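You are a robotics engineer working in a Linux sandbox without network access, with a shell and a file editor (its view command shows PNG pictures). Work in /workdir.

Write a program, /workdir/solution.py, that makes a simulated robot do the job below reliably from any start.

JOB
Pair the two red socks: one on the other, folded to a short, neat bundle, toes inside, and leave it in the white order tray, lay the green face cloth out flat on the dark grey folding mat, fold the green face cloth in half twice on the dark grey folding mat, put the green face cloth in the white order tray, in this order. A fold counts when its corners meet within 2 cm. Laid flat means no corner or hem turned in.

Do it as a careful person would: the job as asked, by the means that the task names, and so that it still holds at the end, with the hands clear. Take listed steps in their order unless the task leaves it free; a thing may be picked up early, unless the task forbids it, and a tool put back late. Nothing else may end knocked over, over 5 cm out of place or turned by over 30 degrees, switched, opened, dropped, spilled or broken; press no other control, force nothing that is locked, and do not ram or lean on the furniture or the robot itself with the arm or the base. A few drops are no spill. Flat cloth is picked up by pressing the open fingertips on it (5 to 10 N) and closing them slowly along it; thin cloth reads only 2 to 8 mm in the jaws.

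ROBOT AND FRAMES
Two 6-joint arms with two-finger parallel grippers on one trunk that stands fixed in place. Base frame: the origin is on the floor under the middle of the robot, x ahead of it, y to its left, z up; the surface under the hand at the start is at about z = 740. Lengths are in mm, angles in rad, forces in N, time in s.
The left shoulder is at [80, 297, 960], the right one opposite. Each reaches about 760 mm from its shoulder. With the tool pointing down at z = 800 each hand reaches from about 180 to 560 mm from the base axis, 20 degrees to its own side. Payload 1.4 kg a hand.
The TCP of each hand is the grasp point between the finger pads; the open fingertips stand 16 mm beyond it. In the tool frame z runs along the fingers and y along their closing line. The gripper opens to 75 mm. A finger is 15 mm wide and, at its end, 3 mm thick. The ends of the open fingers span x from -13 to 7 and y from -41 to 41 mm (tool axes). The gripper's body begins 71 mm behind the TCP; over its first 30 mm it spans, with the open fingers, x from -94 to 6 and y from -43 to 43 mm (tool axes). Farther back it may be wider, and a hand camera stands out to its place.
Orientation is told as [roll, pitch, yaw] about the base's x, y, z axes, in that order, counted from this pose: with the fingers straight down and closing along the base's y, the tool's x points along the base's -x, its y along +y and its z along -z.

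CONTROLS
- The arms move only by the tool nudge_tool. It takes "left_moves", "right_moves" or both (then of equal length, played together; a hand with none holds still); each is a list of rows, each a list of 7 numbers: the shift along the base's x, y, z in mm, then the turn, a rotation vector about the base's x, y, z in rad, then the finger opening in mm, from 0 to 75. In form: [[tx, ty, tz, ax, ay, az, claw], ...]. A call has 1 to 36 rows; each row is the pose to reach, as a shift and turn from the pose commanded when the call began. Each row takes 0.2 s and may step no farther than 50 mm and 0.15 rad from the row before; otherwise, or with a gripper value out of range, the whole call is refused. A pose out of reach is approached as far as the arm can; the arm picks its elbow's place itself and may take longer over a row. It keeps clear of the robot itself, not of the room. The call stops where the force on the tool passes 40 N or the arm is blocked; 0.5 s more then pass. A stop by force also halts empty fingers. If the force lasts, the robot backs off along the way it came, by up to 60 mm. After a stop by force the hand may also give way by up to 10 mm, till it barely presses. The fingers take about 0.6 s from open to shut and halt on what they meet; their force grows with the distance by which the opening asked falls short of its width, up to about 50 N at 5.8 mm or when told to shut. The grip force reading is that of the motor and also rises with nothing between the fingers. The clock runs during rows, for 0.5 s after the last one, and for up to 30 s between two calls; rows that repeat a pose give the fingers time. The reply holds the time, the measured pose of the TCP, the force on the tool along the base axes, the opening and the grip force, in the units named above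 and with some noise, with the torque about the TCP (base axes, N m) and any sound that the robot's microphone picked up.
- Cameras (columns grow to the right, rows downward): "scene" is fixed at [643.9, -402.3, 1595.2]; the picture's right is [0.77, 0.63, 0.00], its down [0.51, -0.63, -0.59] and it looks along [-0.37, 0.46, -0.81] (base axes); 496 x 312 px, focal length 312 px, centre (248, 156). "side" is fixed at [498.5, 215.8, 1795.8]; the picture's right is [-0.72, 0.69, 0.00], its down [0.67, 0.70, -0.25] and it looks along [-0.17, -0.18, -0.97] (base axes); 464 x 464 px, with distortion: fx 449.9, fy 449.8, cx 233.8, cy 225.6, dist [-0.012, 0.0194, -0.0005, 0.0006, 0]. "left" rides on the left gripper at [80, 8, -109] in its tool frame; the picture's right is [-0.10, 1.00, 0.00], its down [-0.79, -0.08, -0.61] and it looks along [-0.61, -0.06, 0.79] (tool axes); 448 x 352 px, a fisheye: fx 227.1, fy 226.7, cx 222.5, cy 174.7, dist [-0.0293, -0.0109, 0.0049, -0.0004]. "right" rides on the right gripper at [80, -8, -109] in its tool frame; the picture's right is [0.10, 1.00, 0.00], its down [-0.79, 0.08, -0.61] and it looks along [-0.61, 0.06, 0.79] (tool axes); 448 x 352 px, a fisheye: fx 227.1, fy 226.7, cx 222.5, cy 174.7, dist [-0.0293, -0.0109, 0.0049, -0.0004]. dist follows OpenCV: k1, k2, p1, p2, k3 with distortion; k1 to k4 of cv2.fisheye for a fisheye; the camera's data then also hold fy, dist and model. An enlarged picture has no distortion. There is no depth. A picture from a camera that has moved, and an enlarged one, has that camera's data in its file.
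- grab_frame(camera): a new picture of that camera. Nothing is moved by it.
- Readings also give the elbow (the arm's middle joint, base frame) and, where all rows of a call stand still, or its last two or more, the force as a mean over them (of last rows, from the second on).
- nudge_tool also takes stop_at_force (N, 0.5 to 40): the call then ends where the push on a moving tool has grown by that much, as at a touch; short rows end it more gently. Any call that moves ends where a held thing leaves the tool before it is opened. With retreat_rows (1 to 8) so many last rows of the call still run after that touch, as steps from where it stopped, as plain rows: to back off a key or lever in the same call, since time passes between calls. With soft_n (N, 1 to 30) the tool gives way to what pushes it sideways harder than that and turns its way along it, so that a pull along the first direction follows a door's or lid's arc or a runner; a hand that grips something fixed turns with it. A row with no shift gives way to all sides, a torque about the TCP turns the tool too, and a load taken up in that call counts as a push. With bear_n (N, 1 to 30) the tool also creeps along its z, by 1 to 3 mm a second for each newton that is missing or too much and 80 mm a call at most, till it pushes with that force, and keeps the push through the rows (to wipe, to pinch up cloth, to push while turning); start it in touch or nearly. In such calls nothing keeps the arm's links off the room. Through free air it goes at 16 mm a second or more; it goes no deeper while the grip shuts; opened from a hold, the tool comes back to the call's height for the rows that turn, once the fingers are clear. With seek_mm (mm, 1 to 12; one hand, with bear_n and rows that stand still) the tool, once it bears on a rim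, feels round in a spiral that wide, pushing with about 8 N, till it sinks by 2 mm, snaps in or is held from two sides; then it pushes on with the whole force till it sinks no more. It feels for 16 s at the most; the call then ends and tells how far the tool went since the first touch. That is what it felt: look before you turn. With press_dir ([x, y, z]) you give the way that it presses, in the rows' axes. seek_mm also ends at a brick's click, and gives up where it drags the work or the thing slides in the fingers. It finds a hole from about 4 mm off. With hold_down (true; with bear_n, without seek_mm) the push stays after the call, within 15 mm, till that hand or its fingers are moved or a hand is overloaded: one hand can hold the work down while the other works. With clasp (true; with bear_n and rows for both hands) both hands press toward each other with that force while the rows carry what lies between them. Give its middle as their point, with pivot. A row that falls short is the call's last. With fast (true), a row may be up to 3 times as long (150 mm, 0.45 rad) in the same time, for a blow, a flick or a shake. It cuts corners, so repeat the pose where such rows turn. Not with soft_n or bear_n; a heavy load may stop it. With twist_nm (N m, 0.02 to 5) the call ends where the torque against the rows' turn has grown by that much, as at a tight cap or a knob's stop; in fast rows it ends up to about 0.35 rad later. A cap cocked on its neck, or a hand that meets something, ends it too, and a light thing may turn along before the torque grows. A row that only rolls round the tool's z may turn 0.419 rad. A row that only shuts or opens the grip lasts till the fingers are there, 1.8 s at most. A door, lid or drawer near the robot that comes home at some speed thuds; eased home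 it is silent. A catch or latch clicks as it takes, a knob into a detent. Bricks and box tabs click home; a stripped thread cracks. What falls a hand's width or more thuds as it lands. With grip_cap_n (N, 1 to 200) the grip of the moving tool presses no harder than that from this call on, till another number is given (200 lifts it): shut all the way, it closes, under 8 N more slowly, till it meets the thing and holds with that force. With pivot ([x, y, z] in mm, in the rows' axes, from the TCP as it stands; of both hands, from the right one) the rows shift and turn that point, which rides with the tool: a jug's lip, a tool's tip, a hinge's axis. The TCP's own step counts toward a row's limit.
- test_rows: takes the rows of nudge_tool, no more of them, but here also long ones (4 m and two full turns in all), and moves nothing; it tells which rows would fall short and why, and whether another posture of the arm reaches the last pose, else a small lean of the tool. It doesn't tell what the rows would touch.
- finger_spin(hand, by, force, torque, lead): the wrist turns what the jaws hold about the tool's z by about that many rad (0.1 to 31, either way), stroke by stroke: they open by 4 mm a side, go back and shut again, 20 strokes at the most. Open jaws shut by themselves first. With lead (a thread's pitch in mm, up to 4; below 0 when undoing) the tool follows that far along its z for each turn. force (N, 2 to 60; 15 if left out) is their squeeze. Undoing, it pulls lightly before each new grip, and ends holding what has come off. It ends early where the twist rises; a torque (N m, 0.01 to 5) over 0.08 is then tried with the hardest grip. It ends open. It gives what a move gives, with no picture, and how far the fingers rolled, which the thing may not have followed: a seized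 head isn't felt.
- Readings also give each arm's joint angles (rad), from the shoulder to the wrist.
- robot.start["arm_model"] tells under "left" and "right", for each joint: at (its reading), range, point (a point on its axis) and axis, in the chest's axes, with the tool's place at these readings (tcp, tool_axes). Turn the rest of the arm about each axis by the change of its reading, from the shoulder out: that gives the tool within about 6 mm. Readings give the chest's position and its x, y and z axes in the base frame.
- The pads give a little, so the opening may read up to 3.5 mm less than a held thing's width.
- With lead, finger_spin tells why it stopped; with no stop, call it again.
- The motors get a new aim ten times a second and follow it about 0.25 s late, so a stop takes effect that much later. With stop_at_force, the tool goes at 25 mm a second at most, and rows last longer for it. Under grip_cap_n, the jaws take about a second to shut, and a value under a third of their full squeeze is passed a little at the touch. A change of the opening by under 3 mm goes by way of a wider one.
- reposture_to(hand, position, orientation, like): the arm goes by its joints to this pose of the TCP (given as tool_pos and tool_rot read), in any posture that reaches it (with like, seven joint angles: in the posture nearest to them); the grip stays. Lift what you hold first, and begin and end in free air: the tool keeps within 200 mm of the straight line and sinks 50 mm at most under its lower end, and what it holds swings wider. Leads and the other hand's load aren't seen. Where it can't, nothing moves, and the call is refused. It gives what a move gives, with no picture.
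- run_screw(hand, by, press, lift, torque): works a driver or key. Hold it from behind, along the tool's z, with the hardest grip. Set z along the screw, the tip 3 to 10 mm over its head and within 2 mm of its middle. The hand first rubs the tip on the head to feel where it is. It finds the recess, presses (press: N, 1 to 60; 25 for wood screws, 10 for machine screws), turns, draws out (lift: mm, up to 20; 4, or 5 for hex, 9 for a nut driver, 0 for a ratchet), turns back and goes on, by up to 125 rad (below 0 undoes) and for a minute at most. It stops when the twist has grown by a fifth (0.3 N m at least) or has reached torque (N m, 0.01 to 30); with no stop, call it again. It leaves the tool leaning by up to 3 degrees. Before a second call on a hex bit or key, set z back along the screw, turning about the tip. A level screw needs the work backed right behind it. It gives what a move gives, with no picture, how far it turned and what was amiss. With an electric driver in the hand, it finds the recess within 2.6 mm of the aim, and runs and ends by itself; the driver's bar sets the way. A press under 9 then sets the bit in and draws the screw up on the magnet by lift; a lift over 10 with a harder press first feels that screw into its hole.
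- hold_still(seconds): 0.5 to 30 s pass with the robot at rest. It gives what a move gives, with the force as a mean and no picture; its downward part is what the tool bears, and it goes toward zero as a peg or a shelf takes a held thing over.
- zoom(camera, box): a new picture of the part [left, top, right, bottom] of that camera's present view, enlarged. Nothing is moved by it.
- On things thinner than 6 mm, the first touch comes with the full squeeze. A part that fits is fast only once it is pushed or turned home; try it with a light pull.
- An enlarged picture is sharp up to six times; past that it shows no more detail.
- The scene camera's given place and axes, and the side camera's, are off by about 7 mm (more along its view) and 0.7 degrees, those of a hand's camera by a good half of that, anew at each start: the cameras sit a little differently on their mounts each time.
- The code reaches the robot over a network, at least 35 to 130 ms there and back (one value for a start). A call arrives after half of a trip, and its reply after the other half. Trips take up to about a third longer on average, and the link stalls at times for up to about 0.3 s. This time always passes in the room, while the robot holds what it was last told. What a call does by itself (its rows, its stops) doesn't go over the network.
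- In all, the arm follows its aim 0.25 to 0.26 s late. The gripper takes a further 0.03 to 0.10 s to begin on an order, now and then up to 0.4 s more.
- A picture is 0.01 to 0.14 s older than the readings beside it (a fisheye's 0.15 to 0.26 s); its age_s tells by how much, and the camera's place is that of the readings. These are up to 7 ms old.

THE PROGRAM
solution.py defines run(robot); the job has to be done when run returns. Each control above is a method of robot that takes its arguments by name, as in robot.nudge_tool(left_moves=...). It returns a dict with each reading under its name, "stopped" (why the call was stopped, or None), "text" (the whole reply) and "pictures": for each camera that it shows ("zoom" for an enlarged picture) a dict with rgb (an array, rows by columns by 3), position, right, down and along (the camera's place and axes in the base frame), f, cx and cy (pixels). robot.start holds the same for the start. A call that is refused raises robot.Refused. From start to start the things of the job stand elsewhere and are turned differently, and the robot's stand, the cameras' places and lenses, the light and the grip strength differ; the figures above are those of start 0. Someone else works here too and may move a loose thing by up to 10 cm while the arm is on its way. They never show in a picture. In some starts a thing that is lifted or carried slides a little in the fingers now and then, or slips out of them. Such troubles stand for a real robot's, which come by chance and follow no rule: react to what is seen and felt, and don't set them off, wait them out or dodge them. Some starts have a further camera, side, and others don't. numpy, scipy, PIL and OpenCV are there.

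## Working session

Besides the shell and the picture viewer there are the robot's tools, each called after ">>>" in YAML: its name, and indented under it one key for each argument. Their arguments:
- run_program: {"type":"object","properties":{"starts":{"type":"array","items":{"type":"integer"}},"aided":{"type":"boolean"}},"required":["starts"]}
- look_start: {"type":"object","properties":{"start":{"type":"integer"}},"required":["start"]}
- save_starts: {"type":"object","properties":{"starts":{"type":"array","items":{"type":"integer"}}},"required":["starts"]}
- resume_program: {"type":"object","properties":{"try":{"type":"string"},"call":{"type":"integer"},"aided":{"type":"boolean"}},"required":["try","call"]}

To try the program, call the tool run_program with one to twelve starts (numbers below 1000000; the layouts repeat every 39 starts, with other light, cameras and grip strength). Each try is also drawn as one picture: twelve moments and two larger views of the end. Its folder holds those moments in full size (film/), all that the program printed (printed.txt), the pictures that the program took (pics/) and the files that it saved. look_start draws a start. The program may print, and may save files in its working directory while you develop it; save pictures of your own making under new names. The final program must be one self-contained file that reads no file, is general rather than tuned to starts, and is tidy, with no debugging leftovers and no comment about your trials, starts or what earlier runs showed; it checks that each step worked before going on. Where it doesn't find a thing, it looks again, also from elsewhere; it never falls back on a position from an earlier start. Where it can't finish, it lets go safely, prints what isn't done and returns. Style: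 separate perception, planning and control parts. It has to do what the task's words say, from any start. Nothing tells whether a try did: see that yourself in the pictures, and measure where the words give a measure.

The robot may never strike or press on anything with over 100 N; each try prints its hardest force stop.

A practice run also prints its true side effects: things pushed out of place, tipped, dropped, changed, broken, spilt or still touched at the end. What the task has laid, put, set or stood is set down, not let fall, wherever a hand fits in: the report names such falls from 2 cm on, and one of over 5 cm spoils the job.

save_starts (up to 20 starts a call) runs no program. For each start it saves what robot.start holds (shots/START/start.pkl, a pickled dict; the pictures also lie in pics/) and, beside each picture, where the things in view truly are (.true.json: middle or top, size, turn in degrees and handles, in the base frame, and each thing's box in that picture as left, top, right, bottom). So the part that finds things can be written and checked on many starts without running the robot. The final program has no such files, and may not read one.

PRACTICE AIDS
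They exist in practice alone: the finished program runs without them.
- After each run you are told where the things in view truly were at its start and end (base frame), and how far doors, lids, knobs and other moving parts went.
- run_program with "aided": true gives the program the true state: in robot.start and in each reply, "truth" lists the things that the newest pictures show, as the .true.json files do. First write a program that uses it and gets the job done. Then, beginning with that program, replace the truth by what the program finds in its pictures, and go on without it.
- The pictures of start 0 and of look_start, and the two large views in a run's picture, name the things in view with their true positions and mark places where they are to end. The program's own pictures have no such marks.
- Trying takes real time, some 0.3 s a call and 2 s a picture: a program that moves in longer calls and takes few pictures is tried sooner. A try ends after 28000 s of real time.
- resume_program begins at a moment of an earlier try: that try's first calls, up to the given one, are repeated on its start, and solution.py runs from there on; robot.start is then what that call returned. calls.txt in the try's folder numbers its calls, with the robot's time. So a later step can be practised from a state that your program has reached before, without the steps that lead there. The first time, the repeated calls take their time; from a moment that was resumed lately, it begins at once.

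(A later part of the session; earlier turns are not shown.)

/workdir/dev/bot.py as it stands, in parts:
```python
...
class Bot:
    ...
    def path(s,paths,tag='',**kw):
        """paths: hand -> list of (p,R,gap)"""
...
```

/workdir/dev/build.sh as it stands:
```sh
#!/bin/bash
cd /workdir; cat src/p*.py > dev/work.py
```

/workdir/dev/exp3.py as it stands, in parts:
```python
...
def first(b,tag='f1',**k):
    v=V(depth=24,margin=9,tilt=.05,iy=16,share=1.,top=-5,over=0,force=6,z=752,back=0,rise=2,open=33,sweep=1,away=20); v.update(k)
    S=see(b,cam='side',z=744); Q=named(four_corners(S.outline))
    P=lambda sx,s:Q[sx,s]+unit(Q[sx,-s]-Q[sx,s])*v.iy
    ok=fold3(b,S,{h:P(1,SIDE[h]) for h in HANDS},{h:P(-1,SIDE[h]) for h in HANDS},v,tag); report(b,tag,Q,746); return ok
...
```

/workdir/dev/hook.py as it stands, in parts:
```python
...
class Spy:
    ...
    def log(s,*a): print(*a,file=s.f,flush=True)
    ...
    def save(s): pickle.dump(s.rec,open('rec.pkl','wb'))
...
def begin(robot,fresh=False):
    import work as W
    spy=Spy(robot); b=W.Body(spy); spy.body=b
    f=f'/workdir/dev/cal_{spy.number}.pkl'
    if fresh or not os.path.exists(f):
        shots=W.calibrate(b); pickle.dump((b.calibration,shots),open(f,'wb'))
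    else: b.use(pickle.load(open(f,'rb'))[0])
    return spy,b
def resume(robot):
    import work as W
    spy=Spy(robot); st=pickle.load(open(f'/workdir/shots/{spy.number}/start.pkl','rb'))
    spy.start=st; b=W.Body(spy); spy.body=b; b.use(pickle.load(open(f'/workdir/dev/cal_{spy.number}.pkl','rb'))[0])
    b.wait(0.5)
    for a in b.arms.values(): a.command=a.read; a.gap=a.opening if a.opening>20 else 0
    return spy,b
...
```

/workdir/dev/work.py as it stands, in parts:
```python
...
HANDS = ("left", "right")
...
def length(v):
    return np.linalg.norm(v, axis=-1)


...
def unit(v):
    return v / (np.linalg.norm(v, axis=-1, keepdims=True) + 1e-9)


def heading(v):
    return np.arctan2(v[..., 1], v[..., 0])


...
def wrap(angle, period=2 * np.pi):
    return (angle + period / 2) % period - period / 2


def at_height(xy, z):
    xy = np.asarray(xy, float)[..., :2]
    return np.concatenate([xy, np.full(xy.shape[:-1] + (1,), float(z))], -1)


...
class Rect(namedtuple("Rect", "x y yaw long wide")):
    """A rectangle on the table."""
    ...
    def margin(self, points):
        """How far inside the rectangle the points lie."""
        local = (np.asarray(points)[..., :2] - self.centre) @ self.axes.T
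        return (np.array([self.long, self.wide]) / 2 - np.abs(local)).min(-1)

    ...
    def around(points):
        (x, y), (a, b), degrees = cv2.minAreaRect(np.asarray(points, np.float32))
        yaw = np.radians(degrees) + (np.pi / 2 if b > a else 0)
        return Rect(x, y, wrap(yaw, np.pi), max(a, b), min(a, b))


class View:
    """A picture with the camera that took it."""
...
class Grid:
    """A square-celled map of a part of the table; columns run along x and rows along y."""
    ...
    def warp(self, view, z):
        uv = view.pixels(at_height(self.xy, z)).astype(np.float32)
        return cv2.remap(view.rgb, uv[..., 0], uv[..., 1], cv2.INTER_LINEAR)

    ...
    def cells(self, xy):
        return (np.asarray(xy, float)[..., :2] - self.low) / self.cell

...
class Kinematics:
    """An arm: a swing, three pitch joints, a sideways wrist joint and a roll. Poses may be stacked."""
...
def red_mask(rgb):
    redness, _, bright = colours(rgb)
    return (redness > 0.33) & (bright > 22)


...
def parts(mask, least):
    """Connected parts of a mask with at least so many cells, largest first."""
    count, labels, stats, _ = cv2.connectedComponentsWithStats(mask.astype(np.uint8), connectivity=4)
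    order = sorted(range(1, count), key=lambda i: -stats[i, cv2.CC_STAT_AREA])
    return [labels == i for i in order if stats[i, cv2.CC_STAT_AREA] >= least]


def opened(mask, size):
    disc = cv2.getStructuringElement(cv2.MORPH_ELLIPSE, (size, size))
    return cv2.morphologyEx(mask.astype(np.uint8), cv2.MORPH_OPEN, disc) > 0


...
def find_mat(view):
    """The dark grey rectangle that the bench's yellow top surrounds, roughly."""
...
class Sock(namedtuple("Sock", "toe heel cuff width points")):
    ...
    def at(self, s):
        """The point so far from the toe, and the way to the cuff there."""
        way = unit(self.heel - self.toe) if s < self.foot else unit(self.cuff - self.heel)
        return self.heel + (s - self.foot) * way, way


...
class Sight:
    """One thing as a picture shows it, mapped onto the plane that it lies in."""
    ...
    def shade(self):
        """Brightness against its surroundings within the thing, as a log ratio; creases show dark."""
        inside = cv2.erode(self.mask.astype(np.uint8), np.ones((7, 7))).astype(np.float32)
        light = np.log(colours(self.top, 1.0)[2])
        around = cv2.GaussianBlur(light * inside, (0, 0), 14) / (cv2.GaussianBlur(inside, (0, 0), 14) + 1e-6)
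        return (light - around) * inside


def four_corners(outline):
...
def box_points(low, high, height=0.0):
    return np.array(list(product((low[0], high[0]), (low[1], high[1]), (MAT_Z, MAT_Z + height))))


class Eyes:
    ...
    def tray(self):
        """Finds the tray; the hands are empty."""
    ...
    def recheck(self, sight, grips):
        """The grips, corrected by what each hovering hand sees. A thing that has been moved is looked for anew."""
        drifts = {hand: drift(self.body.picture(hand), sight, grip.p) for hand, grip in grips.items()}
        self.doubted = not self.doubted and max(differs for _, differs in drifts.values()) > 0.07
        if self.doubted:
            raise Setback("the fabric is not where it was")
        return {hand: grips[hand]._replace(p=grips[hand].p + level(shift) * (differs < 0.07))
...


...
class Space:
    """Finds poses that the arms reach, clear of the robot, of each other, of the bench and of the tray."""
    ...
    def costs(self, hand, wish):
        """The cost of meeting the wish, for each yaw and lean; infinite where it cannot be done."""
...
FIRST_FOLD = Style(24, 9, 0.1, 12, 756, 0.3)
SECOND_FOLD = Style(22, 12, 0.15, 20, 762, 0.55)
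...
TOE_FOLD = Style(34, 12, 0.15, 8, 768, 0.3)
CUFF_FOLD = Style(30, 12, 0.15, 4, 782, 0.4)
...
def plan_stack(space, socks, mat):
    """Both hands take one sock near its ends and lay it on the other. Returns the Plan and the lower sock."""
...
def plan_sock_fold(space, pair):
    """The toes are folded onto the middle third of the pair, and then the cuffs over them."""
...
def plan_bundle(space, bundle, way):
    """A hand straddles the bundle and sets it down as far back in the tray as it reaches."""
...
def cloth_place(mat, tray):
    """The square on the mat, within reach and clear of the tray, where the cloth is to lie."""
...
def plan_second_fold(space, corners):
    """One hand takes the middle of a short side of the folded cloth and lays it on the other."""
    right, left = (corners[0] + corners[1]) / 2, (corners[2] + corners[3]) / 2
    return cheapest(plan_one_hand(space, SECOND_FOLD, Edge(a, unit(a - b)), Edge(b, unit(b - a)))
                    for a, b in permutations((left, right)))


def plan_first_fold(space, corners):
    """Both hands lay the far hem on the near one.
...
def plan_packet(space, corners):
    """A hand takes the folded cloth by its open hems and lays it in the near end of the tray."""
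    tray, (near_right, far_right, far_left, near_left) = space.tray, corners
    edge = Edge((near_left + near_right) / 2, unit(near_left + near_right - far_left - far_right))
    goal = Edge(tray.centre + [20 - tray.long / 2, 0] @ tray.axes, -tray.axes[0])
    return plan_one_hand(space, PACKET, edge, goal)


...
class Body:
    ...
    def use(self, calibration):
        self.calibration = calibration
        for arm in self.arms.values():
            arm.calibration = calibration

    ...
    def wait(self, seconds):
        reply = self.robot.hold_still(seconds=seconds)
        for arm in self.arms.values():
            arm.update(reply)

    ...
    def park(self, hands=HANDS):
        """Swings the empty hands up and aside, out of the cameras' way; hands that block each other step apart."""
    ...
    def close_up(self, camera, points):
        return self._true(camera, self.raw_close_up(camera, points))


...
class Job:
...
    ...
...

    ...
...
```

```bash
                for hand, (shift, differs) in drifts.items()}
EOF
cat > src/p6_job.py <<'EOF'


# ======================================================================================
# Control: manoeuvres with fabric
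# ======================================================================================

HANGING = 1060.0        # height of the fingertips at which the cloth or a sock hangs free
OVER_TRAY = 930.0       # the same for a folded thing over the tray's rim


class Handling:
    """Carries out plans. Each manoeuvre begins and ends with parked hands, or raises a Setback."""

    def __init__(self, body, eyes):
        self.body, self.eyes = body, eyes

    def _take(self, sight, grips, gap, slides=None):
        """Pinches the fabric; returns how far from their planned points on it the fingers touched."""
        self.body.hover(grips, gap)
        grips = self.eyes.recheck(sight, grips)
        self.body.touch(grips)
        misses = {hand: (self.body.arms[hand].tip.p - grip.p)[:2] for hand, grip in grips.items()}
        self.body.pinch(grips, slides)
        return misses

    def _take_edges(self, sight, plan):
        """The inner finger stays on the fabric while the outer one scoops the edge up against it."""
        span = plan.style.depth + plan.style.margin
        outs = {hand: unit(tip_pose(grip).R[:2, 1]) for hand, grip in plan.first.items()}
        outs = {hand: out * np.sign(out @ plan.edges[hand].out) for hand, out in outs.items()}
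        grips = {hand: grip._replace(p=grip.p + level(outs[hand]) * span / 2) for hand, grip in plan.first.items()}
        return self._take(sight, grips, span, {hand: -out * (span / 2 + 8) for hand, out in outs.items()})

    def _leave_edges(self, plan, targets):
        """Sets the edges down, opens with the lower finger still and draws the fingers out along themselves."""
        body, ways = self.body, {}
        body.close_in(targets)
        for hand in targets:
            aim, out = body.arms[hand].aim, level(plan.goals[hand].out)
            p = aim.p + 3 * UP - 15 * aim.R[:, 1] * np.sign(aim.R[:, 1] @ out) * min(1, 2 * plan.style.back)
            ways[hand] = [Way(p, gap=30), Way(p + 10 * out - 15 * aim.R[:, 2]), Way(p + 10 * out - 50 * aim.R[:, 2])]
        body.move(ways, speed=[80, 150, 150])
        body.park(list(targets))

    def _leave_pleats(self, targets, gap):
        """Sets the fabric down and smooths the pleat out by opening the fingers on it."""
        self.body.close_in(targets)
        self.body.press(3, targets)
        self.body.press(3, targets, gap, 5)
        self.body.press(0, targets)
        self.body.park(list(targets))

    def fold(self, sight, plan):
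        body, targets, arches = self.body, {}, {}
        for hand, miss in self._take_edges(sight, plan).items():
            out, onward, last = plan.edges[hand].out, plan.goals[hand].out, plan.last[hand]
            targets[hand] = last.p + level((miss @ out) * onward - (miss @ left_of(out)) * left_of(onward))
            first = plan.first[hand]._replace(p=at_height(body.arms[hand].tip.p, MAT_Z))
            top = length(targets[hand] - first.p) / 2 - plan.style.sag
            arches[hand] = [Way(*pose) for pose in arch(first, last._replace(p=targets[hand] + 8 * UP), top)]
        body.move({hand: ways[:2] for hand, ways in arches.items()}, speed=120)
        body.check_hold(arches)
        body.move({hand: ways[2:] for hand, ways in arches.items()}, speed=[150] * 4 + [120] * 2, rest=1)
        self._leave_edges(plan, targets)

    def drag(self, sight, plan):
        """Draws the fabric along by one point; out of the tray it is lifted clear."""
        (hand, first), (last,) = *plan.first.items(), plan.last.values()
        body, way = self.body, unit(last.p - first.p)
        self._take(sight, plan.first, 40)
        body.shift({hand: 25 * UP}, speed=100, rest=1)
        body.check_hold([hand])
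        ways = [Way(first.p + 30 * way + 50 * UP), Way(last.p - 30 * way + 35 * UP, tip_pose(last).R)]
        if body.space.tray.margin(sight.points).max() > 0:
            ways = [Way(at_height(first.p, HANGING)), Way(at_height(last.p - 150 * way, HANGING), tip_pose(last).R)]
        body.move({hand: ways + [Way(last.p), Way(gap=40), Way(last.p + 12 * way + 45 * UP)]}, speed=[200, 200, 120, 200, 200])
        body.park([hand])

    def draw_out(self, sight, plan):
        """Hangs a sock up by one end and lays it down along a line across the mat."""
        (hand, first), (last,) = *plan.first.items(), plan.last.values()
        body, back = self.body, np.array([0, np.sign(self.body.calibration.mat.y - last.p[1]), 0])
        self._take(sight, plan.first, 40)
        body.shift({hand: 25 * UP}, speed=100, rest=1)
        body.check_hold([hand])
        body.move({hand: [Way(at_height(first.p, HANGING)), Way(at_height(last.p + 270 * back, HANGING), tip_pose(last).R),
                          Way(last.p + 20 * back + 20 * UP)]}, speed=[220, 200, 150], rest=1)
        self._leave_pleats({hand: last.p}, 40)

    def stack(self, sight, plan, bulge):
        """Lays a sock on the other. Its heel hangs down, so it touches first and is swung out toward the bulge."""
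        body = self.body
        self._take(sight, plan.first, 36)
        body.move({hand: [Way(at_height(grip.p, 815))] for hand, grip in plan.first.items()}, speed=120, rest=1)
        body.check_hold(HANDS)
        body.move({hand: [Way(grip.p + level(bulge) * aside + UP * up, tip_pose(grip).R)
                          for aside, up in ((58, 68), (50, 42), (28, 24), (0, 18))] for hand, grip in plan.last.items()},
                  speed=[150, 100, 100, 100], rest=1)
        self._leave_pleats({hand: grip.p for hand, grip in plan.last.items()}, 38)

    def stow_bundle(self, sight, plan):
        (hand, first), (last,) = *plan.first.items(), plan.last.values()
        body = self.body
        self._take(sight, plan.first, 75)
        body.move({hand: [Way(at_height(first.p, 860))]}, speed=120, rest=1)
        body.check_hold([hand])
        body.move({hand: [Way(at_height(last.p, 860), tip_pose(last).R)]}, speed=160, rest=1)
        target = last.p + self.eyes.tray_shift()
        body.move({hand: [Way(at_height(target, 860)), Way(target + 16 * UP)]}, speed=120, rest=1)
        body.close_in({hand: target})
        body.shift({hand: 2 * UP}, gap=70, speed=80)
        body.park([hand])

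    def lay_out(self, sight, plan):
        """Hangs the cloth up by two corners, pulls the hem between them straight and lays it down toward the robot."""
        body = self.body
        self._take_edges(sight, plan)
        body.shift(dict.fromkeys(HANDS, 25 * UP), speed=100, rest=1)
        body.check_hold(HANDS)
        middle, ahead = (plan.last["left"].p + plan.last["right"].p) / 2, -level(plan.goals["left"].out)

        def half_span():
            return length(body.arms["left"].tip.p - body.arms["right"].tip.p) / 2

        def point(hand, forward, z):
            return at_height(middle + forward * ahead + SIDE[hand] * half * np.cross(UP, ahead), z)

        half = min(half_span(), 120) - 6
        raised = {hand: tip_pose(grip._replace(tilt=tilted(-ahead[:2], 0.6))).R for hand, grip in plan.last.items()}
        body.move({hand: [Way(plan.first[hand].p + 60 * UP), Way(point(hand, 250, HANGING), raised[hand])] for hand in HANDS})
        while half < 200:
            half += 12
            body.move({hand: [Way(point(hand, 250, HANGING))] for hand in HANDS}, speed=80, rest=1)
            if half - half_span() > 9:
                half = half_span() + 3
                break
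        body.check_hold(HANDS)
        body.move({hand: [Way(point(hand, 380, HANGING - 20))] for hand in HANDS}, speed=150, rest=3)
        targets = {hand: point(hand, 0, plan.style.height) for hand in HANDS}
        body.move({hand: [Way(point(hand, 70, 775), tip_pose(plan.last[hand]).R), Way(targets[hand] + 4 * UP)] for hand in HANDS},
                  speed=[170, 100], rest=1)
        self._leave_edges(plan, targets)

    def stow_packet(self, sight, plan):
        """Lifts the folded cloth by its hems till it hangs, and lays it down the same way in the tray."""
        (hand, first), (last,) = *plan.first.items(), plan.last.values()
        body, inward, ahead = self.body, -level(plan.edges[hand].out), -level(plan.goals[hand].out)
        self._take_edges(sight, plan)
        body.move({hand: [Way(first.p + 8 * inward + 35 * UP)]}, speed=100, rest=1)
        body.check_hold([hand])
        body.move({hand: [Way(first.p + 45 * inward + 90 * UP), Way(at_height(first.p + 90 * inward, OVER_TRAY)),
                          Way(at_height(last.p + 120 * ahead, OVER_TRAY), tip_pose(last).R)]}, speed=130, rest=1)
        target = last.p + self.eyes.tray_shift()
        body.move({hand: [Way(target + forward * ahead + up * UP) for forward, up in ((120, 170), (120, 115), (30, 28), (0, 8))]},
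                  speed=110, rest=1)
        self._leave_edges(plan, {hand: target})


# ======================================================================================
# The job
# ======================================================================================

class Job:
    """Each step looks at the bench, says whether its work is done and, if not, makes one move toward it."""

    def __init__(self, robot):
        self.body = Body(robot)
        self.space = self.body.space
        self.eyes = Eyes(self.body)
        self.handling = Handling(self.body, self.eyes)
        self.chance = np.random.default_rng(0)
        self.cuffward = None        # once the socks are paired, the way from their toes to their cuffs
        self.folds = None           # once the cloth has lain flat, the number of folds made in it

    @property
    def mat(self):
        return self.body.calibration.mat

    def prepare(self):
        self.body.park()
        self.eyes.calibrate()

    def keep_at(self, step, moves, failure):
        for _ in range(moves):
            try:
                self.eyes.tray()
                if step():
                    return
            except Setback:
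                self.body.let_go()
        raise Unfinished(failure)

    def in_tray(self, sight):
        return np.percentile(self.space.tray.margin(sight.points), 1) > -4

    def sock_step(self):
        sights = self.eyes.find(red_mask, "the socks", MAT_Z + 7)
        if len(sights) == 1 and self.cuffward is not None:
            sight = sights[0]
            if is_bundle(sight):
                return self.in_tray(sight) or self.carry_out(self.handling.stow_bundle, sight,
                                                             plan_bundle(self.space, sight, self.cuffward))
            pair = read_sock(sight, self.cuffward)
            if is_pair(sight, pair):
                self.cuffward = unit(pair.at(min(pair.size, 260) - 50)[0] - pair.at(max(0, pair.size - 210))[0])
                return self.carry_out(self.handling.fold, sight, plan_sock_fold(self.space, pair))
        self.cuffward = None
        socks = [read_sock(sight) for sight in sights]
        if len(socks) == 2 and all(map(is_flat_sock, sights, socks)):
            plan, lower = plan_stack(self.space, socks, self.mat)
            if np.isfinite(plan.cost):
                self.cuffward = unit(lower.cuff - lower.toe)
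                return self.handling.stack(sights[socks[0] is lower], plan, lower.bulge)
        return self.sort_socks(sights, socks)

    def sort_socks(self, sights, socks):
        """Lays out anew the sock that lies worst."""
        def neatness(k):
            return is_flat_sock(sights[k], socks[k]) + (socks[k].cuff[1] - socks[k].toe[1]) / 600 + self.chance.normal(0, 0.1)

        k = min(range(len(socks)), key=neatness)
        is_toe = self.chance.random() < 0.6
        end = Edge(socks[k].toe, -socks[k].at(0)[1]) if is_toe else Edge(socks[k].cuff, socks[k].at(socks[k].size)[1])
        others = np.concatenate([sight.points[::20] for sight in sights if len(sights) == 1 or sight is not sights[k]])
        return self.carry_out(self.handling.draw_out, sights[k], plan_draw_out(self.space, end, is_toe, others, self.mat))

    def cloth_step(self):
        sight = self.eyes.find(green_mask, "the face cloth", MAT_Z + 2 + 2.5 * (self.folds or 0))[0]
        corners, place = four_corners(sight.outline), cloth_place(self.mat, self.space.tray)
        on_mat = self.mat.margin(corners).min() > -5
        if is_folded(sight, corners, 0) and on_mat:
            self.folds = 0
            plan = plan_first_fold(self.space, corners)
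            if np.isfinite(plan.cost):
                return self.handling.fold(sight, plan)
        elif self.folds in (0, 1) and is_folded(sight, corners, 1):
            self.folds = 1
            plan = plan_second_fold(self.space, corners)
            if np.isfinite(plan.cost):
                return self.handling.fold(sight, plan)
        elif self.folds in (1, 2) and is_folded(sight, corners, 2):
            self.folds = 2
            return self.in_tray(sight) or self.carry_out(self.handling.stow_packet, sight, plan_packet(self.space, corners))
        self.folds = None
        if length(sight.centre - place.centre) < 170 and (sight.area > 0.3 * CLOTH_SIDE ** 2 or self.chance.random() < 0.5):
            plan = plan_lift(self.space, sight, place, self.chance)
            if np.isfinite(plan.cost):
                return self.handling.lay_out(sight, plan)
        return self.carry_out(self.handling.drag, sight, plan_drag(self.space, sight, place, self.chance))

    @staticmethod
    def carry_out(manoeuvre, sight, plan):
        if np.isinf(plan.cost):
            raise Setback("there is no way to reach it")
        manoeuvre(sight, plan)


def run(robot):
    job = Job(robot)
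    try:
        job.prepare()
        job.keep_at(job.sock_step, 20, "the socks are not paired and in the tray, and the face cloth is not done")
        job.keep_at(job.cloth_step, 30, "the face cloth is not folded and in the tray")
    except Unfinished as reason:
        job.body.let_go()
        print("Not done:", reason)
    else:
        print("Done: the socks and the face cloth are folded and in the tray.")
EOF
python3 - <<'EOF'
p=open('/workdir/src/p2_socks.py').read()
p=p.replace('''    def at(self, s):''','''    @property
    def bulge(self):
        """The way in which the heel stands out."""
        aside = left_of(unit(self.cuff - self.toe))
        return aside * np.sign(aside @ (self.heel - self.toe))

    def at(self, s):''')
p=p.replace('''def read_sock(points, cell):
    """Fits a bent middle line to the points of a long strip; the blunter end is the cuff."""
''','''def read_sock(sight, cuffward=None):
    """Fits a bent middle line to a strip. Its cuff is the end that lies cuffward or, that unknown, the blunter one."""
    points, cell = sight.grid.xy[::2, ::2][sight.mask[::2, ::2]], 2 * sight.grid.cell
''')
p=p.replace('''        for _ in range(3):
            along, across''','''        for _ in range(3):
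            along, across''')
p=p.replace('''            stations = np.arange(along.max() - 105, along.max() - 35, 6.0)
''','''            stations = along.max() - np.linspace(0.12, 0.34, 12) * far[np.isfinite(far)].max()
''')
p=p.replace('''        ends.append(((along > reach - 14).sum(), outer''','''        ends.append(((along > reach - 14).sum() if cuffward is None else way @ cuffward, outer''')
p=p.replace('''    if abs(toe_way @ left_of(cuff_way)) > 0.3:
        heel = toe + toe_way * np.linalg.solve(np.c_[toe_way, -cuff_way], cuff - toe)[0]
''','''    if abs(toe_way @ left_of(cuff_way)) > 0.3:
        crossing = toe + toe_way * np.linalg.solve(np.c_[toe_way, -cuff_way], cuff - toe)[0]
        heel = crossing if length(crossing - heel) < 45 else heel
''')
p+='''

def is_flat_sock(sight, sock):
    return abs(sock.size / SOCK_LENGTH - 1) < 0.1 and 0.7 < sight.area / (SOCK_LENGTH * SOCK_WIDTH) < 1.15


def is_pair(sight, sock):
    """Whether one sock lies on the other all along, the toes perhaps folded in."""
    return 130 < sock.size < 1.12 * SOCK_LENGTH and sight.area / sock.size < 1.45 * SOCK_WIDTH


def is_bundle(sight):
    return Rect.around(sight.outline).long < 140
'''
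open('/workdir/src/p2_socks.py','w').write(p)
p=open('/workdir/src/p3_cloth.py').read()
p=p.replace('''    def __init__(self, grid, top, mask, z):
        self.grid, self.top, self.mask, self.z = grid, top, ndimage.binary_fill_holes(mask), z
''','''    def __init__(self, grid, top, mask, z, colour):
        self.grid, self.top, self.mask, self.z, self.colour = grid, top, ndimage.binary_fill_holes(mask), z, colour
        self.alike = (self.mask | colour(top)).astype(np.float32)
''')
p=p.replace('''    def covers(self, xy):
''','''    def covers(self, xy):
        """Whether the thing, or another of its colour, covers the points."""
''').replace('map_coordinates(self.mask.astype(np.float32), [rows','map_coordinates(self.alike, [rows')
p=p.replace('def drift(view, sight, colour, point, reach=20):','def drift(view, sight, point, reach=20):').replace('seen = colour(top)','seen = sight.colour(top)')
p=p.replace('''    """The four-sided figure that the outline's straight sides make, anticlockwise."""
    corners = Rect.around(outline).corners
''','''    """The four-sided figure that the outline's straight sides make, anticlockwise from the near right."""
    corners = Rect.around(outline).corners
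    corners = np.roll(corners, -np.argmin(unit(corners - np.roll(corners, -1, 0))[:, 0]), 0)
''')
p=p.replace('''def drift(view''','''def is_folded(sight, corners, folds):
    """Whether the cloth lies smooth, in the shape that it has after so many true folds."""
    sides = length(corners - np.roll(corners, -1, 0))
    cut_off = cKDTree(sight.outline).query(corners)[0].max()
    if folds == 0:
        return sides.min() > 265 and np.ptp(sides) < 13 and cut_off < 10 and (sight.shade() < -0.08).sum() < 900
    deep, wide = sides[::2], sides[1::2]
    if folds == 1:
        return 125 < deep.min() and deep.max() < 156 and 262 < wide.min() and wide.max() < 302 and cut_off < 25
    return 120 < sides.min() and sides.max() < 166 and cut_off < 30


def drift(view''')
open('/workdir/src/p3_cloth.py','w').write(p)
p=open('/workdir/src/p5_control.py').read()
p=p.replace('''        self.fixed = [name for name in self.plain if name not in HANDS]
''','''        self.fixed = sorted(self.plain.keys() - HANDS, key=lambda name: self.plain[name].axes[2, 2])   # steepest first
''')
open('/workdir/src/p5_control.py','w').write(p)
EOF
bash dev/build.sh; python3 -c "
import sys; sys.path.insert(0,'dev'); import work"; python3 -m pyflakes dev/work.py 2>&1 | head
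python3 - <<'EOF'
import pickle
print([n for n in range(39) if 'side' not in pickle.load(open(f'/workdir/shots/{n}/start.pkl','rb'))['pictures']])
EOF
```

```text
python3.13: No module named pyflakes
[]
```

```bash
cd /workdir && cat > dev/t4.py <<'EOF'
import sys; sys.path.insert(0,'/workdir/dev')
from work import *
import pickle,time,json,glob
np.set_printoptions(precision=0,suppress=True,linewidth=200)
def D(P): return f'{P.cost:.1f}'+('' if P.first is None else ''.join(f' {h[0]}{np.degrees(P.first[h].yaw):.0f}>{np.degrees(P.last[h].yaw):.0f}' for h in P.first))
def rectsight(r,z=750):
    g=Grid(r.centre-200,r.centre+200,1.); m=r.margin(g.xy)>0
    return Sight(g,np.zeros(m.shape+(3,),np.uint8),m,z,red_mask)
for n in map(int,sys.argv[1].split(',')) if len(sys.argv)>1 else range(39):
    st=pickle.load(open(f'/workdir/shots/{n}/start.pkl','rb'))
    T=json.load(open(glob.glob(f'/workdir/shots/{n}/**/*side.true.json',recursive=True)[0])); T=T if isinstance(T,list) else T['things']
    t=[t for t in T if t['name']=='white order tray' and 'top' in t][0]; tray=Rect(*t['top'][:2],wrap(np.radians(t['yaw']-90),np.pi),340,210)
    v=View(st['pictures']['side']); mat=find_mat(View(st['pictures']['scene'])) or find_mat(v)
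    t=[t for t in T if 'mat' in t['name']][0]; c=t.get('top') or t.get('middle'); mat=Rect(*c[:2],0,390,330)
    sp=Space({h:Kinematics(st['arm_model'][h],np.array(st['chest position'])) for h in HANDS}); sp.tray=tray
    S=[]
    for cam in('side','scene'):
        g=Grid(mat.centre-260,mat.centre+260,1.); top=g.warp(View(st['pictures'][cam]),749); S=[Sight(g,top,m,749,red_mask) for m in parts(opened(red_mask(top),3),3000)]
        socks=[read_sock(s) for s in S]
        if len(S)==2 and all(map(is_flat_sock,S,socks)): break
    else: print(n,mat.centre,'hidden',[(int(s.area),int(k.size)) for s,k in zip(S,socks)]); socks=None
    t0=time.time(); out=f'{n} {mat.centre} {tray.centre}'
    if socks:
        P,low=plan_stack(sp,socks,mat); out+=f' stack {D(P)}'
        if low:
            P=plan_sock_fold(sp,low); out+=f' x{low.heel[0]:.0f} toe {D(P)}'
            half=low._replace(toe=low.at(low.size-212)[0]); P=plan_sock_fold(sp,half); out+=f' cuff {D(P)}'
            w=unit(low.cuff-low.toe); P=plan_bundle(sp,rectsight(Rect(*(low.heel-[12,0]),heading(w),110,85)),w); out+=f' bun {D(P)}'+(f" {(next(iter(P.last.values())).p[:2]-tray.centre)}" if P.last else '')
    pl=cloth_place(mat,tray); q=pl.corners; P=plan_first_fold(sp,q); out+=f' | f1 {D(P)}'
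    q2=np.array([q[0],(q[0]+q[1])/2,(q[2]+q[3])/2,q[3]]); P=plan_second_fold(sp,q2); out+=f' f2 {D(P)}'
    if P.first:
        s=np.sign(next(iter(P.goals.values())).out[1]); P=plan_packet(sp,Rect(pl.x-70,pl.y+70*s,0,139,139).corners); out+=f' pk {D(P)}'
    print(out,f'{time.time()-t0:.0f}s',flush=True)
EOF
python3 dev/t4.py
```

```text
0 [350. 130.] [390. 399.] stack 0.9 r70>65 l-90>-95 x475 toe 0.0 l-60>-30 cuff 0.0 l0>-30 bun 0.0 l60>60 [99. 12.] | f1 0.8 l-90>-90 r85>85 f2 0.2 l0>0 pk 0.9 l75>80 1s
1 [500. -70.] [500. 215.] stack inf | f1 1.3 l-70>-75 r80>80 f2 0.1 r0>0 pk 0.2 l-90>-90 1s
2 [450. -20.] [450. 265.] stack 0.8 r35>40 l-60>-55 x428 toe 0.0 l-60>-30 cuff 0.1 l0>-30 bun 0.1 l-120>-90 [100.   0.] | f1 0.3 l-85>-85 r90>90 f2 0.1 r0>0 pk 0.3 l-90>-90 2s
3 [350.  80.] [431. 366.] stack 0.8 r70>70 l-95>-95 x468 toe 0.0 l-60>-30 cuff 0.0 l0>-30 bun 0.1 l60>60 [100.   2.] | f1 0.5 l-85>-85 r85>85 f2 0.2 l0>0 pk 0.4 l-85>-85 1s
4 [400.  80.] [654. 323.] stack 1.6 r50>60 l-90>-90 x372 toe 0.1 l-60>-25 cuff 0.0 l0>-25 bun 3.6 l60>10 [20. -2.] | f1 0.4 l-90>-90 r85>85 f2 0.0 l0>0 pk 0.2 l-85>-90 2s
5 [500.  30.] [564. 317.] stack 1.1 r35>35 l-45>-45 x475 toe 0.0 l-55>-25 cuff 0.1 l0>-30 bun 0.7 l60>5 [100.   5.] | f1 1.1 l-75>-80 r80>80 f2 0.2 l0>0 pk 0.2 l-90>-85 2s
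6 [450.  80.] [450. 365.] stack 0.9 r35>35 l-50>-45 x422 toe 0.0 l-60>-30 cuff 0.1 l0>-30 bun 0.1 l60>60 [100.   0.] | f1 0.4 l-90>-90 r85>85 f2 0.2 l0>0 pk 0.3 l-90>-90 1s
7 [350.  80.] [350. 365.] stack 0.8 r70>70 l-90>-95 x474 toe 0.0 l-55>-25 cuff 0.1 l0>-30 bun 0.0 l60>60 [100.   0.] | f1 0.6 l-85>-85 r85>85 f2 0.2 l0>0 pk 2.6 l-85>-80 1s
8 [500. -20.] [500. 265.] stack 1.0 r35>35 l-25>-25 x467 toe 0.0 l-60>-30 cuff 0.2 l0>-30 bun 0.2 l60>35 [100.   0.] | f1 1.1 l-70>-75 r80>80 f2 0.2 r0>0 pk 0.2 l-90>-90 2s
9 [500.  80.] [500. 365.] stack 1.2 r35>35 l-45>-40 x481 toe 0.0 l-60>-30 cuff 0.1 l0>-30 bun 0.2 l60>40 [100.   0.] | f1 1.1 l-75>-75 r75>75 f2 0.2 l0>0 pk 0.3 l-90>-90 1s
10 [450. -20.] [450. 265.] stack 0.9 r35>40 l-70>-65 x420 toe 0.0 l-55>-30 cuff 0.1 l0>-30 bun 0.1 l-120>-90 [100.   0.] | f1 0.3 l-85>-85 r90>90 f2 0.1 r0>0 pk 0.3 l-90>-90 1s
11 [450. 130.] [559. 441.] stack 1.0 r40>40 l85>85 x411 toe 0.0 l-60>-30 cuff 0.0 l0>-30 bun 0.9 l60>20 [100.   2.] | f1 0.5 l-90>-90 r80>80 f2 0.1 l0>0 pk 0.3 l85>85 1s
12 [500. 130.] [500. 415.] stack 1.1 r35>40 l-50>-45 x479 toe 0.0 l-45>-30 cuff 0.1 l0>-30 bun 0.2 l65>35 [100.   0.] | f1 1.3 l-75>-75 r70>75 f2 0.2 l0>0 pk 0.4 l-85>-80 1s
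13 [450.  80.] [450. 365.] stack 0.8 r35>35 l-60>-55 x427 toe 0.0 l-60>-30 cuff 0.1 l0>-30 bun 0.1 l60>60 [100.   0.] | f1 0.4 l-90>-90 r85>85 f2 0.2 l0>0 pk 0.3 l-90>-90 1s
14 [400. 130.] [400. 415.] stack 1.5 r60>60 l-80>-80 x524 toe 0.0 l-60>-25 cuff 0.1 l0>-25 bun 0.0 l60>60 [100.   0.] | f1 0.6 l-90>-90 r80>80 f2 0.2 l0>0 pk 0.5 l80>80 1s
15 [400.  80.] [491. 373.] stack 1.5 r60>60 l-85>-85 x520 toe 0.1 l-55>-25 cuff 0.1 l0>-30 bun 0.2 l65>35 [99. 14.] | f1 0.5 l-90>-90 r85>85 f2 0.2 l0>0 pk 0.2 l-90>-80 1s
16 [450. -20.] [450. 265.] stack 0.7 r35>40 l-60>-55 x433 toe 0.0 l-55>-25 cuff 0.1 l0>-30 bun 0.1 l-120>-90 [100.   0.] | f1 0.3 l-85>-85 r90>90 f2 0.1 r0>0 pk 0.3 l-90>-90 1s
17 [500.  30.] [500. 315.] stack 1.0 r35>35 l-45>-45 x472 toe 0.0 l-55>-25 cuff 0.1 l0>-30 bun 0.2 l60>25 [100.   0.] | f1 1.1 l-75>-75 r80>80 f2 0.2 l0>0 pk 0.2 l-90>-90 1s
18 [500.  30.] [500. 315.] stack 1.0 r35>35 l-30>-30 x474 toe 0.0 l-50>-30 cuff 0.1 l0>-30 bun 0.2 l60>40 [100.   0.] | f1 1.1 l-75>-75 r80>80 f2 0.2 l0>0 pk 0.2 l-90>-90 1s
19 [500.  30.] [500. 315.] stack 1.0 r35>35 l-30>-30 x472 toe 0.0 l-55>-25 cuff 0.1 l0>-30 bun 0.2 l60>25 [100.   0.] | f1 1.1 l-75>-75 r80>80 f2 0.2 l0>0 pk 0.2 l-90>-90 1s
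20 [350. -70.] [402. 217.] stack inf | f1 0.5 l-85>-85 r85>85 f2 0.1 r0>0 pk 0.4 l-85>-85 1s
21 [350. -70.] [498. 227.] stack 0.9 r70>65 l-85>-85 x466 toe 0.1 r-55>-25 cuff 0.1 r0>-30 bun 0.6 l-105>-50 [100.   2.] | f1 0.5 l-85>-85 r85>85 f2 0.1 r0>0 pk 0.2 l-90>-90 1s
22 [500. 130.] [526. 402.] stack 0.5 r35>35 l-65>-60 x450 toe 0.0 l-55>-25 cuff 0.1 l0>-30 bun 0.3 l60>20 [100.   3.] | f1 1.3 l-75>-75 r75>75 f2 0.2 l0>0 pk 0.3 l-90>-85 1s
23 [450.  30.] [450. 315.] stack 1.0 r35>40 l-55>-45 x418 toe 0.0 l-55>-25 cuff 0.1 l0>-30 bun 0.1 l-115>-85 [100.   0.] | f1 0.3 l-90>-90 r85>85 f2 0.2 l0>0 pk 0.3 l-90>-90 1s
24 [400. -20.] [414. 241.] stack 1.4 r60>60 l-80>-80 x513 toe 0.2 l-55>-25 cuff 0.4 l0>-30 bun 0.6 l-100>-85 [100.  -7.] | f1 0.4 l-85>-85 r90>90 f2 0.1 r0>0 pk 0.4 l-90>-90 1s
25 [450. 130.] [450. 415.] stack 0.6 r35>40 l-70>-65 x434 toe 0.0 l-55>-25 cuff 0.1 l0>-30 bun 0.1 l60>70 [100.   0.] | f1 0.6 l-90>-90 r80>80 f2 0.2 l0>0 pk 0.4 l-85>-80 1s
26 [450.  80.] [450. 365.] stack 1.0 r40>45 l-85>-85 x409 toe 0.0 l-55>-25 cuff 0.1 l0>-30 bun 0.1 l60>60 [100.   0.] | f1 0.4 l-90>-90 r85>85 f2 0.2 l0>0 pk 0.3 l-90>-90 1s
27 [450.  80.] [450. 365.] stack 0.9 r35>35 l-55>-50 x423 toe 0.0 l-55>-25 cuff 0.1 l0>-30 bun 0.1 l60>60 [100.   0.] | f1 0.4 l-90>-90 r85>85 f2 0.2 l0>0 pk 0.3 l-90>-90 1s
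28 [500.  30.] [500. 315.] stack 0.7 r30>30 l-60>-55 x459 toe 0.0 l-60>-30 cuff 0.1 l0>-30 bun 0.2 l60>25 [100.   0.] | f1 1.1 l-75>-75 r80>80 f2 0.2 l0>0 pk 0.2 l-90>-90 1s
29 [500. -70.] [500. 215.] stack 1.4 r30>30 l-25>-25 x477 toe 0.2 r-55>-25 cuff 0.2 r0>-30 bun 0.6 l-105>-45 [100.   0.] | f1 1.3 l-70>-75 r80>80 f2 0.1 r0>0 pk 0.2 l-90>-90 1s
30 [400. -20.] [400. 265.] stack 1.6 r45>50 l-70>-65 x378 toe 0.0 l-60>-30 cuff 0.1 l0>-30 bun 0.1 l-115>-90 [100.   0.] | f1 0.3 l-85>-85 r90>90 f2 0.1 r0>0 pk 0.5 l-85>-80 1s
31 [450. 130.] [450. 415.] stack 0.7 r35>35 l-75>-70 x426 toe 0.0 l-60>-30 cuff 0.1 l-5>-30 bun 0.1 l60>70 [100.   0.] | f1 0.6 l-90>-90 r80>80 f2 0.2 l0>0 pk 0.4 l-85>-80 1s
32 [350.  80.] [405. 348.] stack 0.9 r70>70 l-100>-100 x461 toe 0.0 l-55>-30 cuff 0.1 l0>-30 bun 0.1 l60>60 [100.   3.] | f1 0.5 l-85>-85 r85>85 f2 0.2 l0>0 pk 0.6 l-85>-80 1s
33 [400.  80.] [400. 365.] stack 1.3 r60>60 l-95>-100 x512 toe 0.0 l-55>-25 cuff 0.1 l0>-30 bun 0.1 l60>60 [100.   0.] | f1 0.4 l-90>-90 r85>85 f2 0.2 l0>0 pk 0.8 l-80>-75 1s
34 [400.  80.] [400. 365.] stack 1.5 r45>55 l-80>-75 x378 toe 0.0 l-60>-30 cuff 0.1 l0>-30 bun 0.1 l-120>-80 [100.   0.] | f1 0.4 l-90>-90 r85>85 f2 0.2 l0>0 pk 0.8 l-80>-75 1s
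35 [450. -20.] [450. 265.] stack 0.8 r35>40 l-60>-55 x429 toe 0.0 l-60>-30 cuff 0.1 l0>-30 bun 0.1 l-120>-90 [100.   0.] | f1 0.3 l-85>-85 r90>90 f2 0.1 r0>0 pk 0.3 l-90>-90 1s
36 [500. -70.] [500. 215.] stack 1.5 r30>30 l-25>-25 x482 toe 0.2 l-60>-30 cuff 0.2 r0>-30 bun 0.7 l-105>-45 [100.   0.] | f1 1.3 l-70>-75 r80>80 f2 0.1 r0>0 pk 0.2 l-90>-90 1s
37 [500. -20.] [500. 265.] stack 0.9 r35>35 l-40>-40 x459 toe 0.0 l-70>-20 cuff 0.2 l0>-25 bun 0.2 l55>30 [100.   0.] | f1 1.1 l-70>-75 r80>80 f2 0.2 r0>0 pk 0.2 l-90>-90 1s
38 [350. 130.] [350. 415.] stack 1.0 r70>70 l-90>-90 x484 toe 0.0 l-55>-20 cuff 0.1 l0>-25 bun 0.0 l60>60 [100.   0.] | f1 0.7 l-85>-85 r85>85 f2 0.2 l0>0 pk 2.6 l-80>-75 1s
```

```bash
cd /workdir && cat >> dev/t4.py <<'EOF'
    if len(sys.argv)>1:
        for s in socks:
            print(s.toe,s.heel,s.cuff,s.size,'tray margin',tray.margin(s.points).max())
            for h,share in (('right',.15),('left',.89),('left',.8),('left',.7)):
                p=at_height(s.at(share*s.size)[0],744); print('  ',h,share,p,round(sp.costs(h,Wish(p)).min(),2),round(tray.margin(p)))
EOF
python3 dev/t4.py 1,20; python3 - <<'EOF'
import cv2,glob,numpy as np
ims=[cv2.imread(glob.glob(f'/workdir/shots/{n}/**/*side.png',recursive=True)[0]) for n in (1,20)]
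h=min(i.shape[0] for i in ims); cv2.imwrite('/workdir/dev/m1.png',np.hstack([i[:h] for i in ims]))
EOF
```

```text
1 [500. -70.] [500. 215.] stack inf | f1 1.3 l-70>-75 r80>80 f2 0.1 r0>0 pk 0.2 l-90>-90 1s
[ 492. -191.] [ 622. -109.] [625.  48.] 309.86375003236435 tray margin -62.0
   right 0.15 [ 532. -166.  744.] 0.01 -276
   left 0.89 [624.  14. 744.] 0.33 -96
   left 0.8 [624. -14. 744.] 0.43 -124
   left 0.7 [623. -45. 744.] inf -155
[492.  68.] [ 454. -100.] [ 343. -171.] 304.21923912710827 tray margin -40.0
   right 0.15 [482.  24. 744.] 0.05 -86
   left 0.89 [ 371. -153.  744.] 0.07 -263
   left 0.8 [ 394. -138.  744.] 0.07 -248
   left 0.7 [ 420. -122.  744.] 0.08 -232
20 [350. -70.] [402. 217.] stack inf | f1 0.5 l-85>-85 r85>85 f2 0.1 r0>0 pk 0.4 l-85>-85 1s
[ 352. -192.] [ 464. -119.] [466.  36.] 289.0504179876118 tray margin -70.95940031340805
   right 0.15 [ 388. -169.  744.] 0.0 -281
   left 0.89 [466.   4. 744.] 0.01 -105
   left 0.8 [465. -22. 744.] 0.03 -131
   left 0.7 [465. -51. 744.] 0.05 -160
[316.  36.] [ 313. -101.] [ 181. -183.] 293.1188778564302 tray margin -73.98614618453001
   right 0.15 [315.  -7. 744.] 0.0 -122
   left 0.89 [ 209. -166.  744.] 0.56 -285
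   left 0.8 [ 231. -152.  744.] 0.12 -270
   left 0.7 [ 256. -137.  744.] 0.02 -254
```

View /workdir/dev/m1.png

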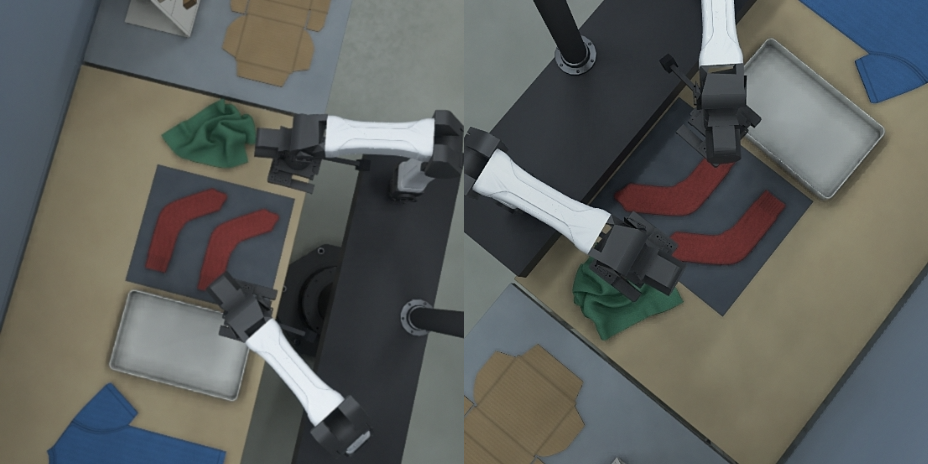

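```bash
cd /workdir && cat > dev/trace.py <<'EOF'
"""runs the real Job with logging and pictures"""
import os,pickle,time,traceback
import work as W
from work import *
from hook import Spy,saveimg
def D(P): return f'{P.cost:.1f}'+('' if P.first is None else ''.join(f' {h[0]}{P.first[h].p[:2]}y{np.degrees(P.first[h].yaw):.0f}l{np.degrees(P.first[h].lean):.0f}>{P.last[h].p[:2]}y{np.degrees(P.last[h].yaw):.0f}' for h in P.first))
class Trace:
    def __init__(s,robot,side=True,cached=True,resume=False):
        spy=s.spy=Spy(robot)
        if resume: spy.start=pickle.load(open(f'/workdir/shots/{spy.number}/start.pkl','rb'))
        job=s.job=Job(spy); b=s.b=spy.body=job.body; s.k=0; s.cached=cached; s.story=[]; s.last=None; s.views=[]
        if not side: b.fixed=['scene']
        if resume:
            b.use(pickle.load(open(f'/workdir/dev/cal_{spy.number}.pkl','rb'))[0]); b.wait(0.5)
            for a in b.arms.values(): a.command=a.read; a.gap=a.opening if a.opening>20 else 0
        find=job.eyes.find
        def traced_find(colour,name,z):
            S=find(colour,name,z); s.flush(); s.k+=1; t=''
            if colour is red_mask:
                for x in S:
                    r=Rect.around(x.outline); t+=f'[a{x.area/1000:.1f} {r.long:.0f}x{r.wide:.0f}'
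                    try: t+=f' s{read_sock(x).size:.0f}]'
                    except Exception as e: t+=' ERR]'
            else:
                q=four_corners(S[0].outline); t=' '.join(f'{v:.0f}' for v in length(q-np.roll(q,-1,0)))+f' t{cKDTree(S[0].outline).query(q)[0].max():.0f} d{(S[0].shade()<-.08).sum()} m{job.mat.margin(q).min():.0f} y{np.degrees(wrap(heading(q[1]-q[0]),np.pi/2)):.0f}'
            spy.log(f'== LOOK {s.k} call {spy.n}',t,'at',S[0].centre,'tray',job.space.tray.centre)
            g=S[0].grid; lo,hi=g.low,g.xy[-1,-1]
            v=b.close_up('side',box_points(lo,hi,15)) if 'side' in b.plain else b.close_up('scene',box_points(lo,hi,15))
            g2=Grid(lo,hi,max(hi-lo)/400); s.last=[g2,np.ascontiguousarray(g2.warp(v,z)[...,::-1]),t,'end']
            if colour is green_mask or True: pickle.dump([(x.grid.low,x.top,np.packbits(x.mask),x.z) for x in S],open(f'look{s.k:02d}.pkl','wb'))
            return S
        job.eyes.find=traced_find
        for name in('fold','drag','draw_out','stack','stow_bundle','lay_out','stow_packet'): s.wrap(name)
        drift0=W.drift
        def traced_drift(view,sight,point,*a,**k):
            r=drift0(view,sight,point,*a,**k); spy.log('drift',r[0],f'{r[1]:.3f}'); return r
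        W.drift=traced_drift
        let=b.let_go
        def traced_let():
            import sys; e=sys.exc_info()[1]; spy.log('SETBACK',e); s.story.append('!'+str(e)[:14].replace('the fabric is ','')+str(e)[14:24]); let()
        b.let_go=traced_let
    def wrap(s,name):
        f=getattr(s.job.handling,name)
        def g(sight,plan,*a):
            tag=name if name!='fold' else {W.TOE_FOLD.height:'toe',W.CUFF_FOLD.height:'cuff',W.FIRST_FOLD.height:'f1',W.SECOND_FOLD.height:'f2'}.get(plan.style.height,'fold')
            s.spy.log('== DO',tag,D(plan)); s.story.append(tag)
            if s.last:
                gr,im=s.last[:2]; s.last[3]=tag; I=lambda p:tuple(int(v) for v in gr.cells(p).round())
                for h in plan.first: cv2.circle(im,I(plan.first[h].p),4,(0,255,255),-1); cv2.circle(im,I(plan.last[h].p),4,(255,255,0),1)
            return f(sight,plan,*a)
        setattr(s.job.handling,name,g)
    def flush(s):
        if s.last:
            g,im,t,tag=s.last; cv2.putText(im,t,(3,im.shape[0]-6),0,.55,(255,255,255),1); cv2.imwrite(f's{s.k:02d}_{tag}.png',im); s.last=None
    def prepare(s):
        f=f'/workdir/dev/cal_{s.spy.number}.pkl'
        if s.cached and os.path.exists(f): s.b.use(pickle.load(open(f,'rb'))[0]); s.b.park()
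        else:
            s.job.prepare(); pickle.dump((s.b.calibration,None),open(f,'wb'))
    def step(s,step,moves):
        try: s.job.keep_at(step,moves,'gave up'); s.story.append('OK'); ok=True
        except Unfinished as e: s.story.append(f'FAIL({e})'); ok=False
        except Exception: s.spy.log(traceback.format_exc()); s.story.append('CRASH'); ok=False
        s.flush(); return ok
    def end(s):
        s.spy.save(); t=f'{s.spy.clock:.0f}s '+' '.join(s.story); s.spy.log('STORY',t); print(t)
EOF
cat > solution.py <<'EOF'
import sys; sys.path.insert(0,'/workdir/dev')
from trace_job import *
def run(robot):
    n=Spy(robot).number
    T=Trace(robot,side=n%2==0); T.prepare()
    if T.step(T.job.sock_step,7): T.step(T.job.cloth_step,9)
    T.end()
EOF
mv dev/trace.py dev/trace_job.py; bash dev/build.sh; python3 -c "import solution"
```

```text
(no output)
```

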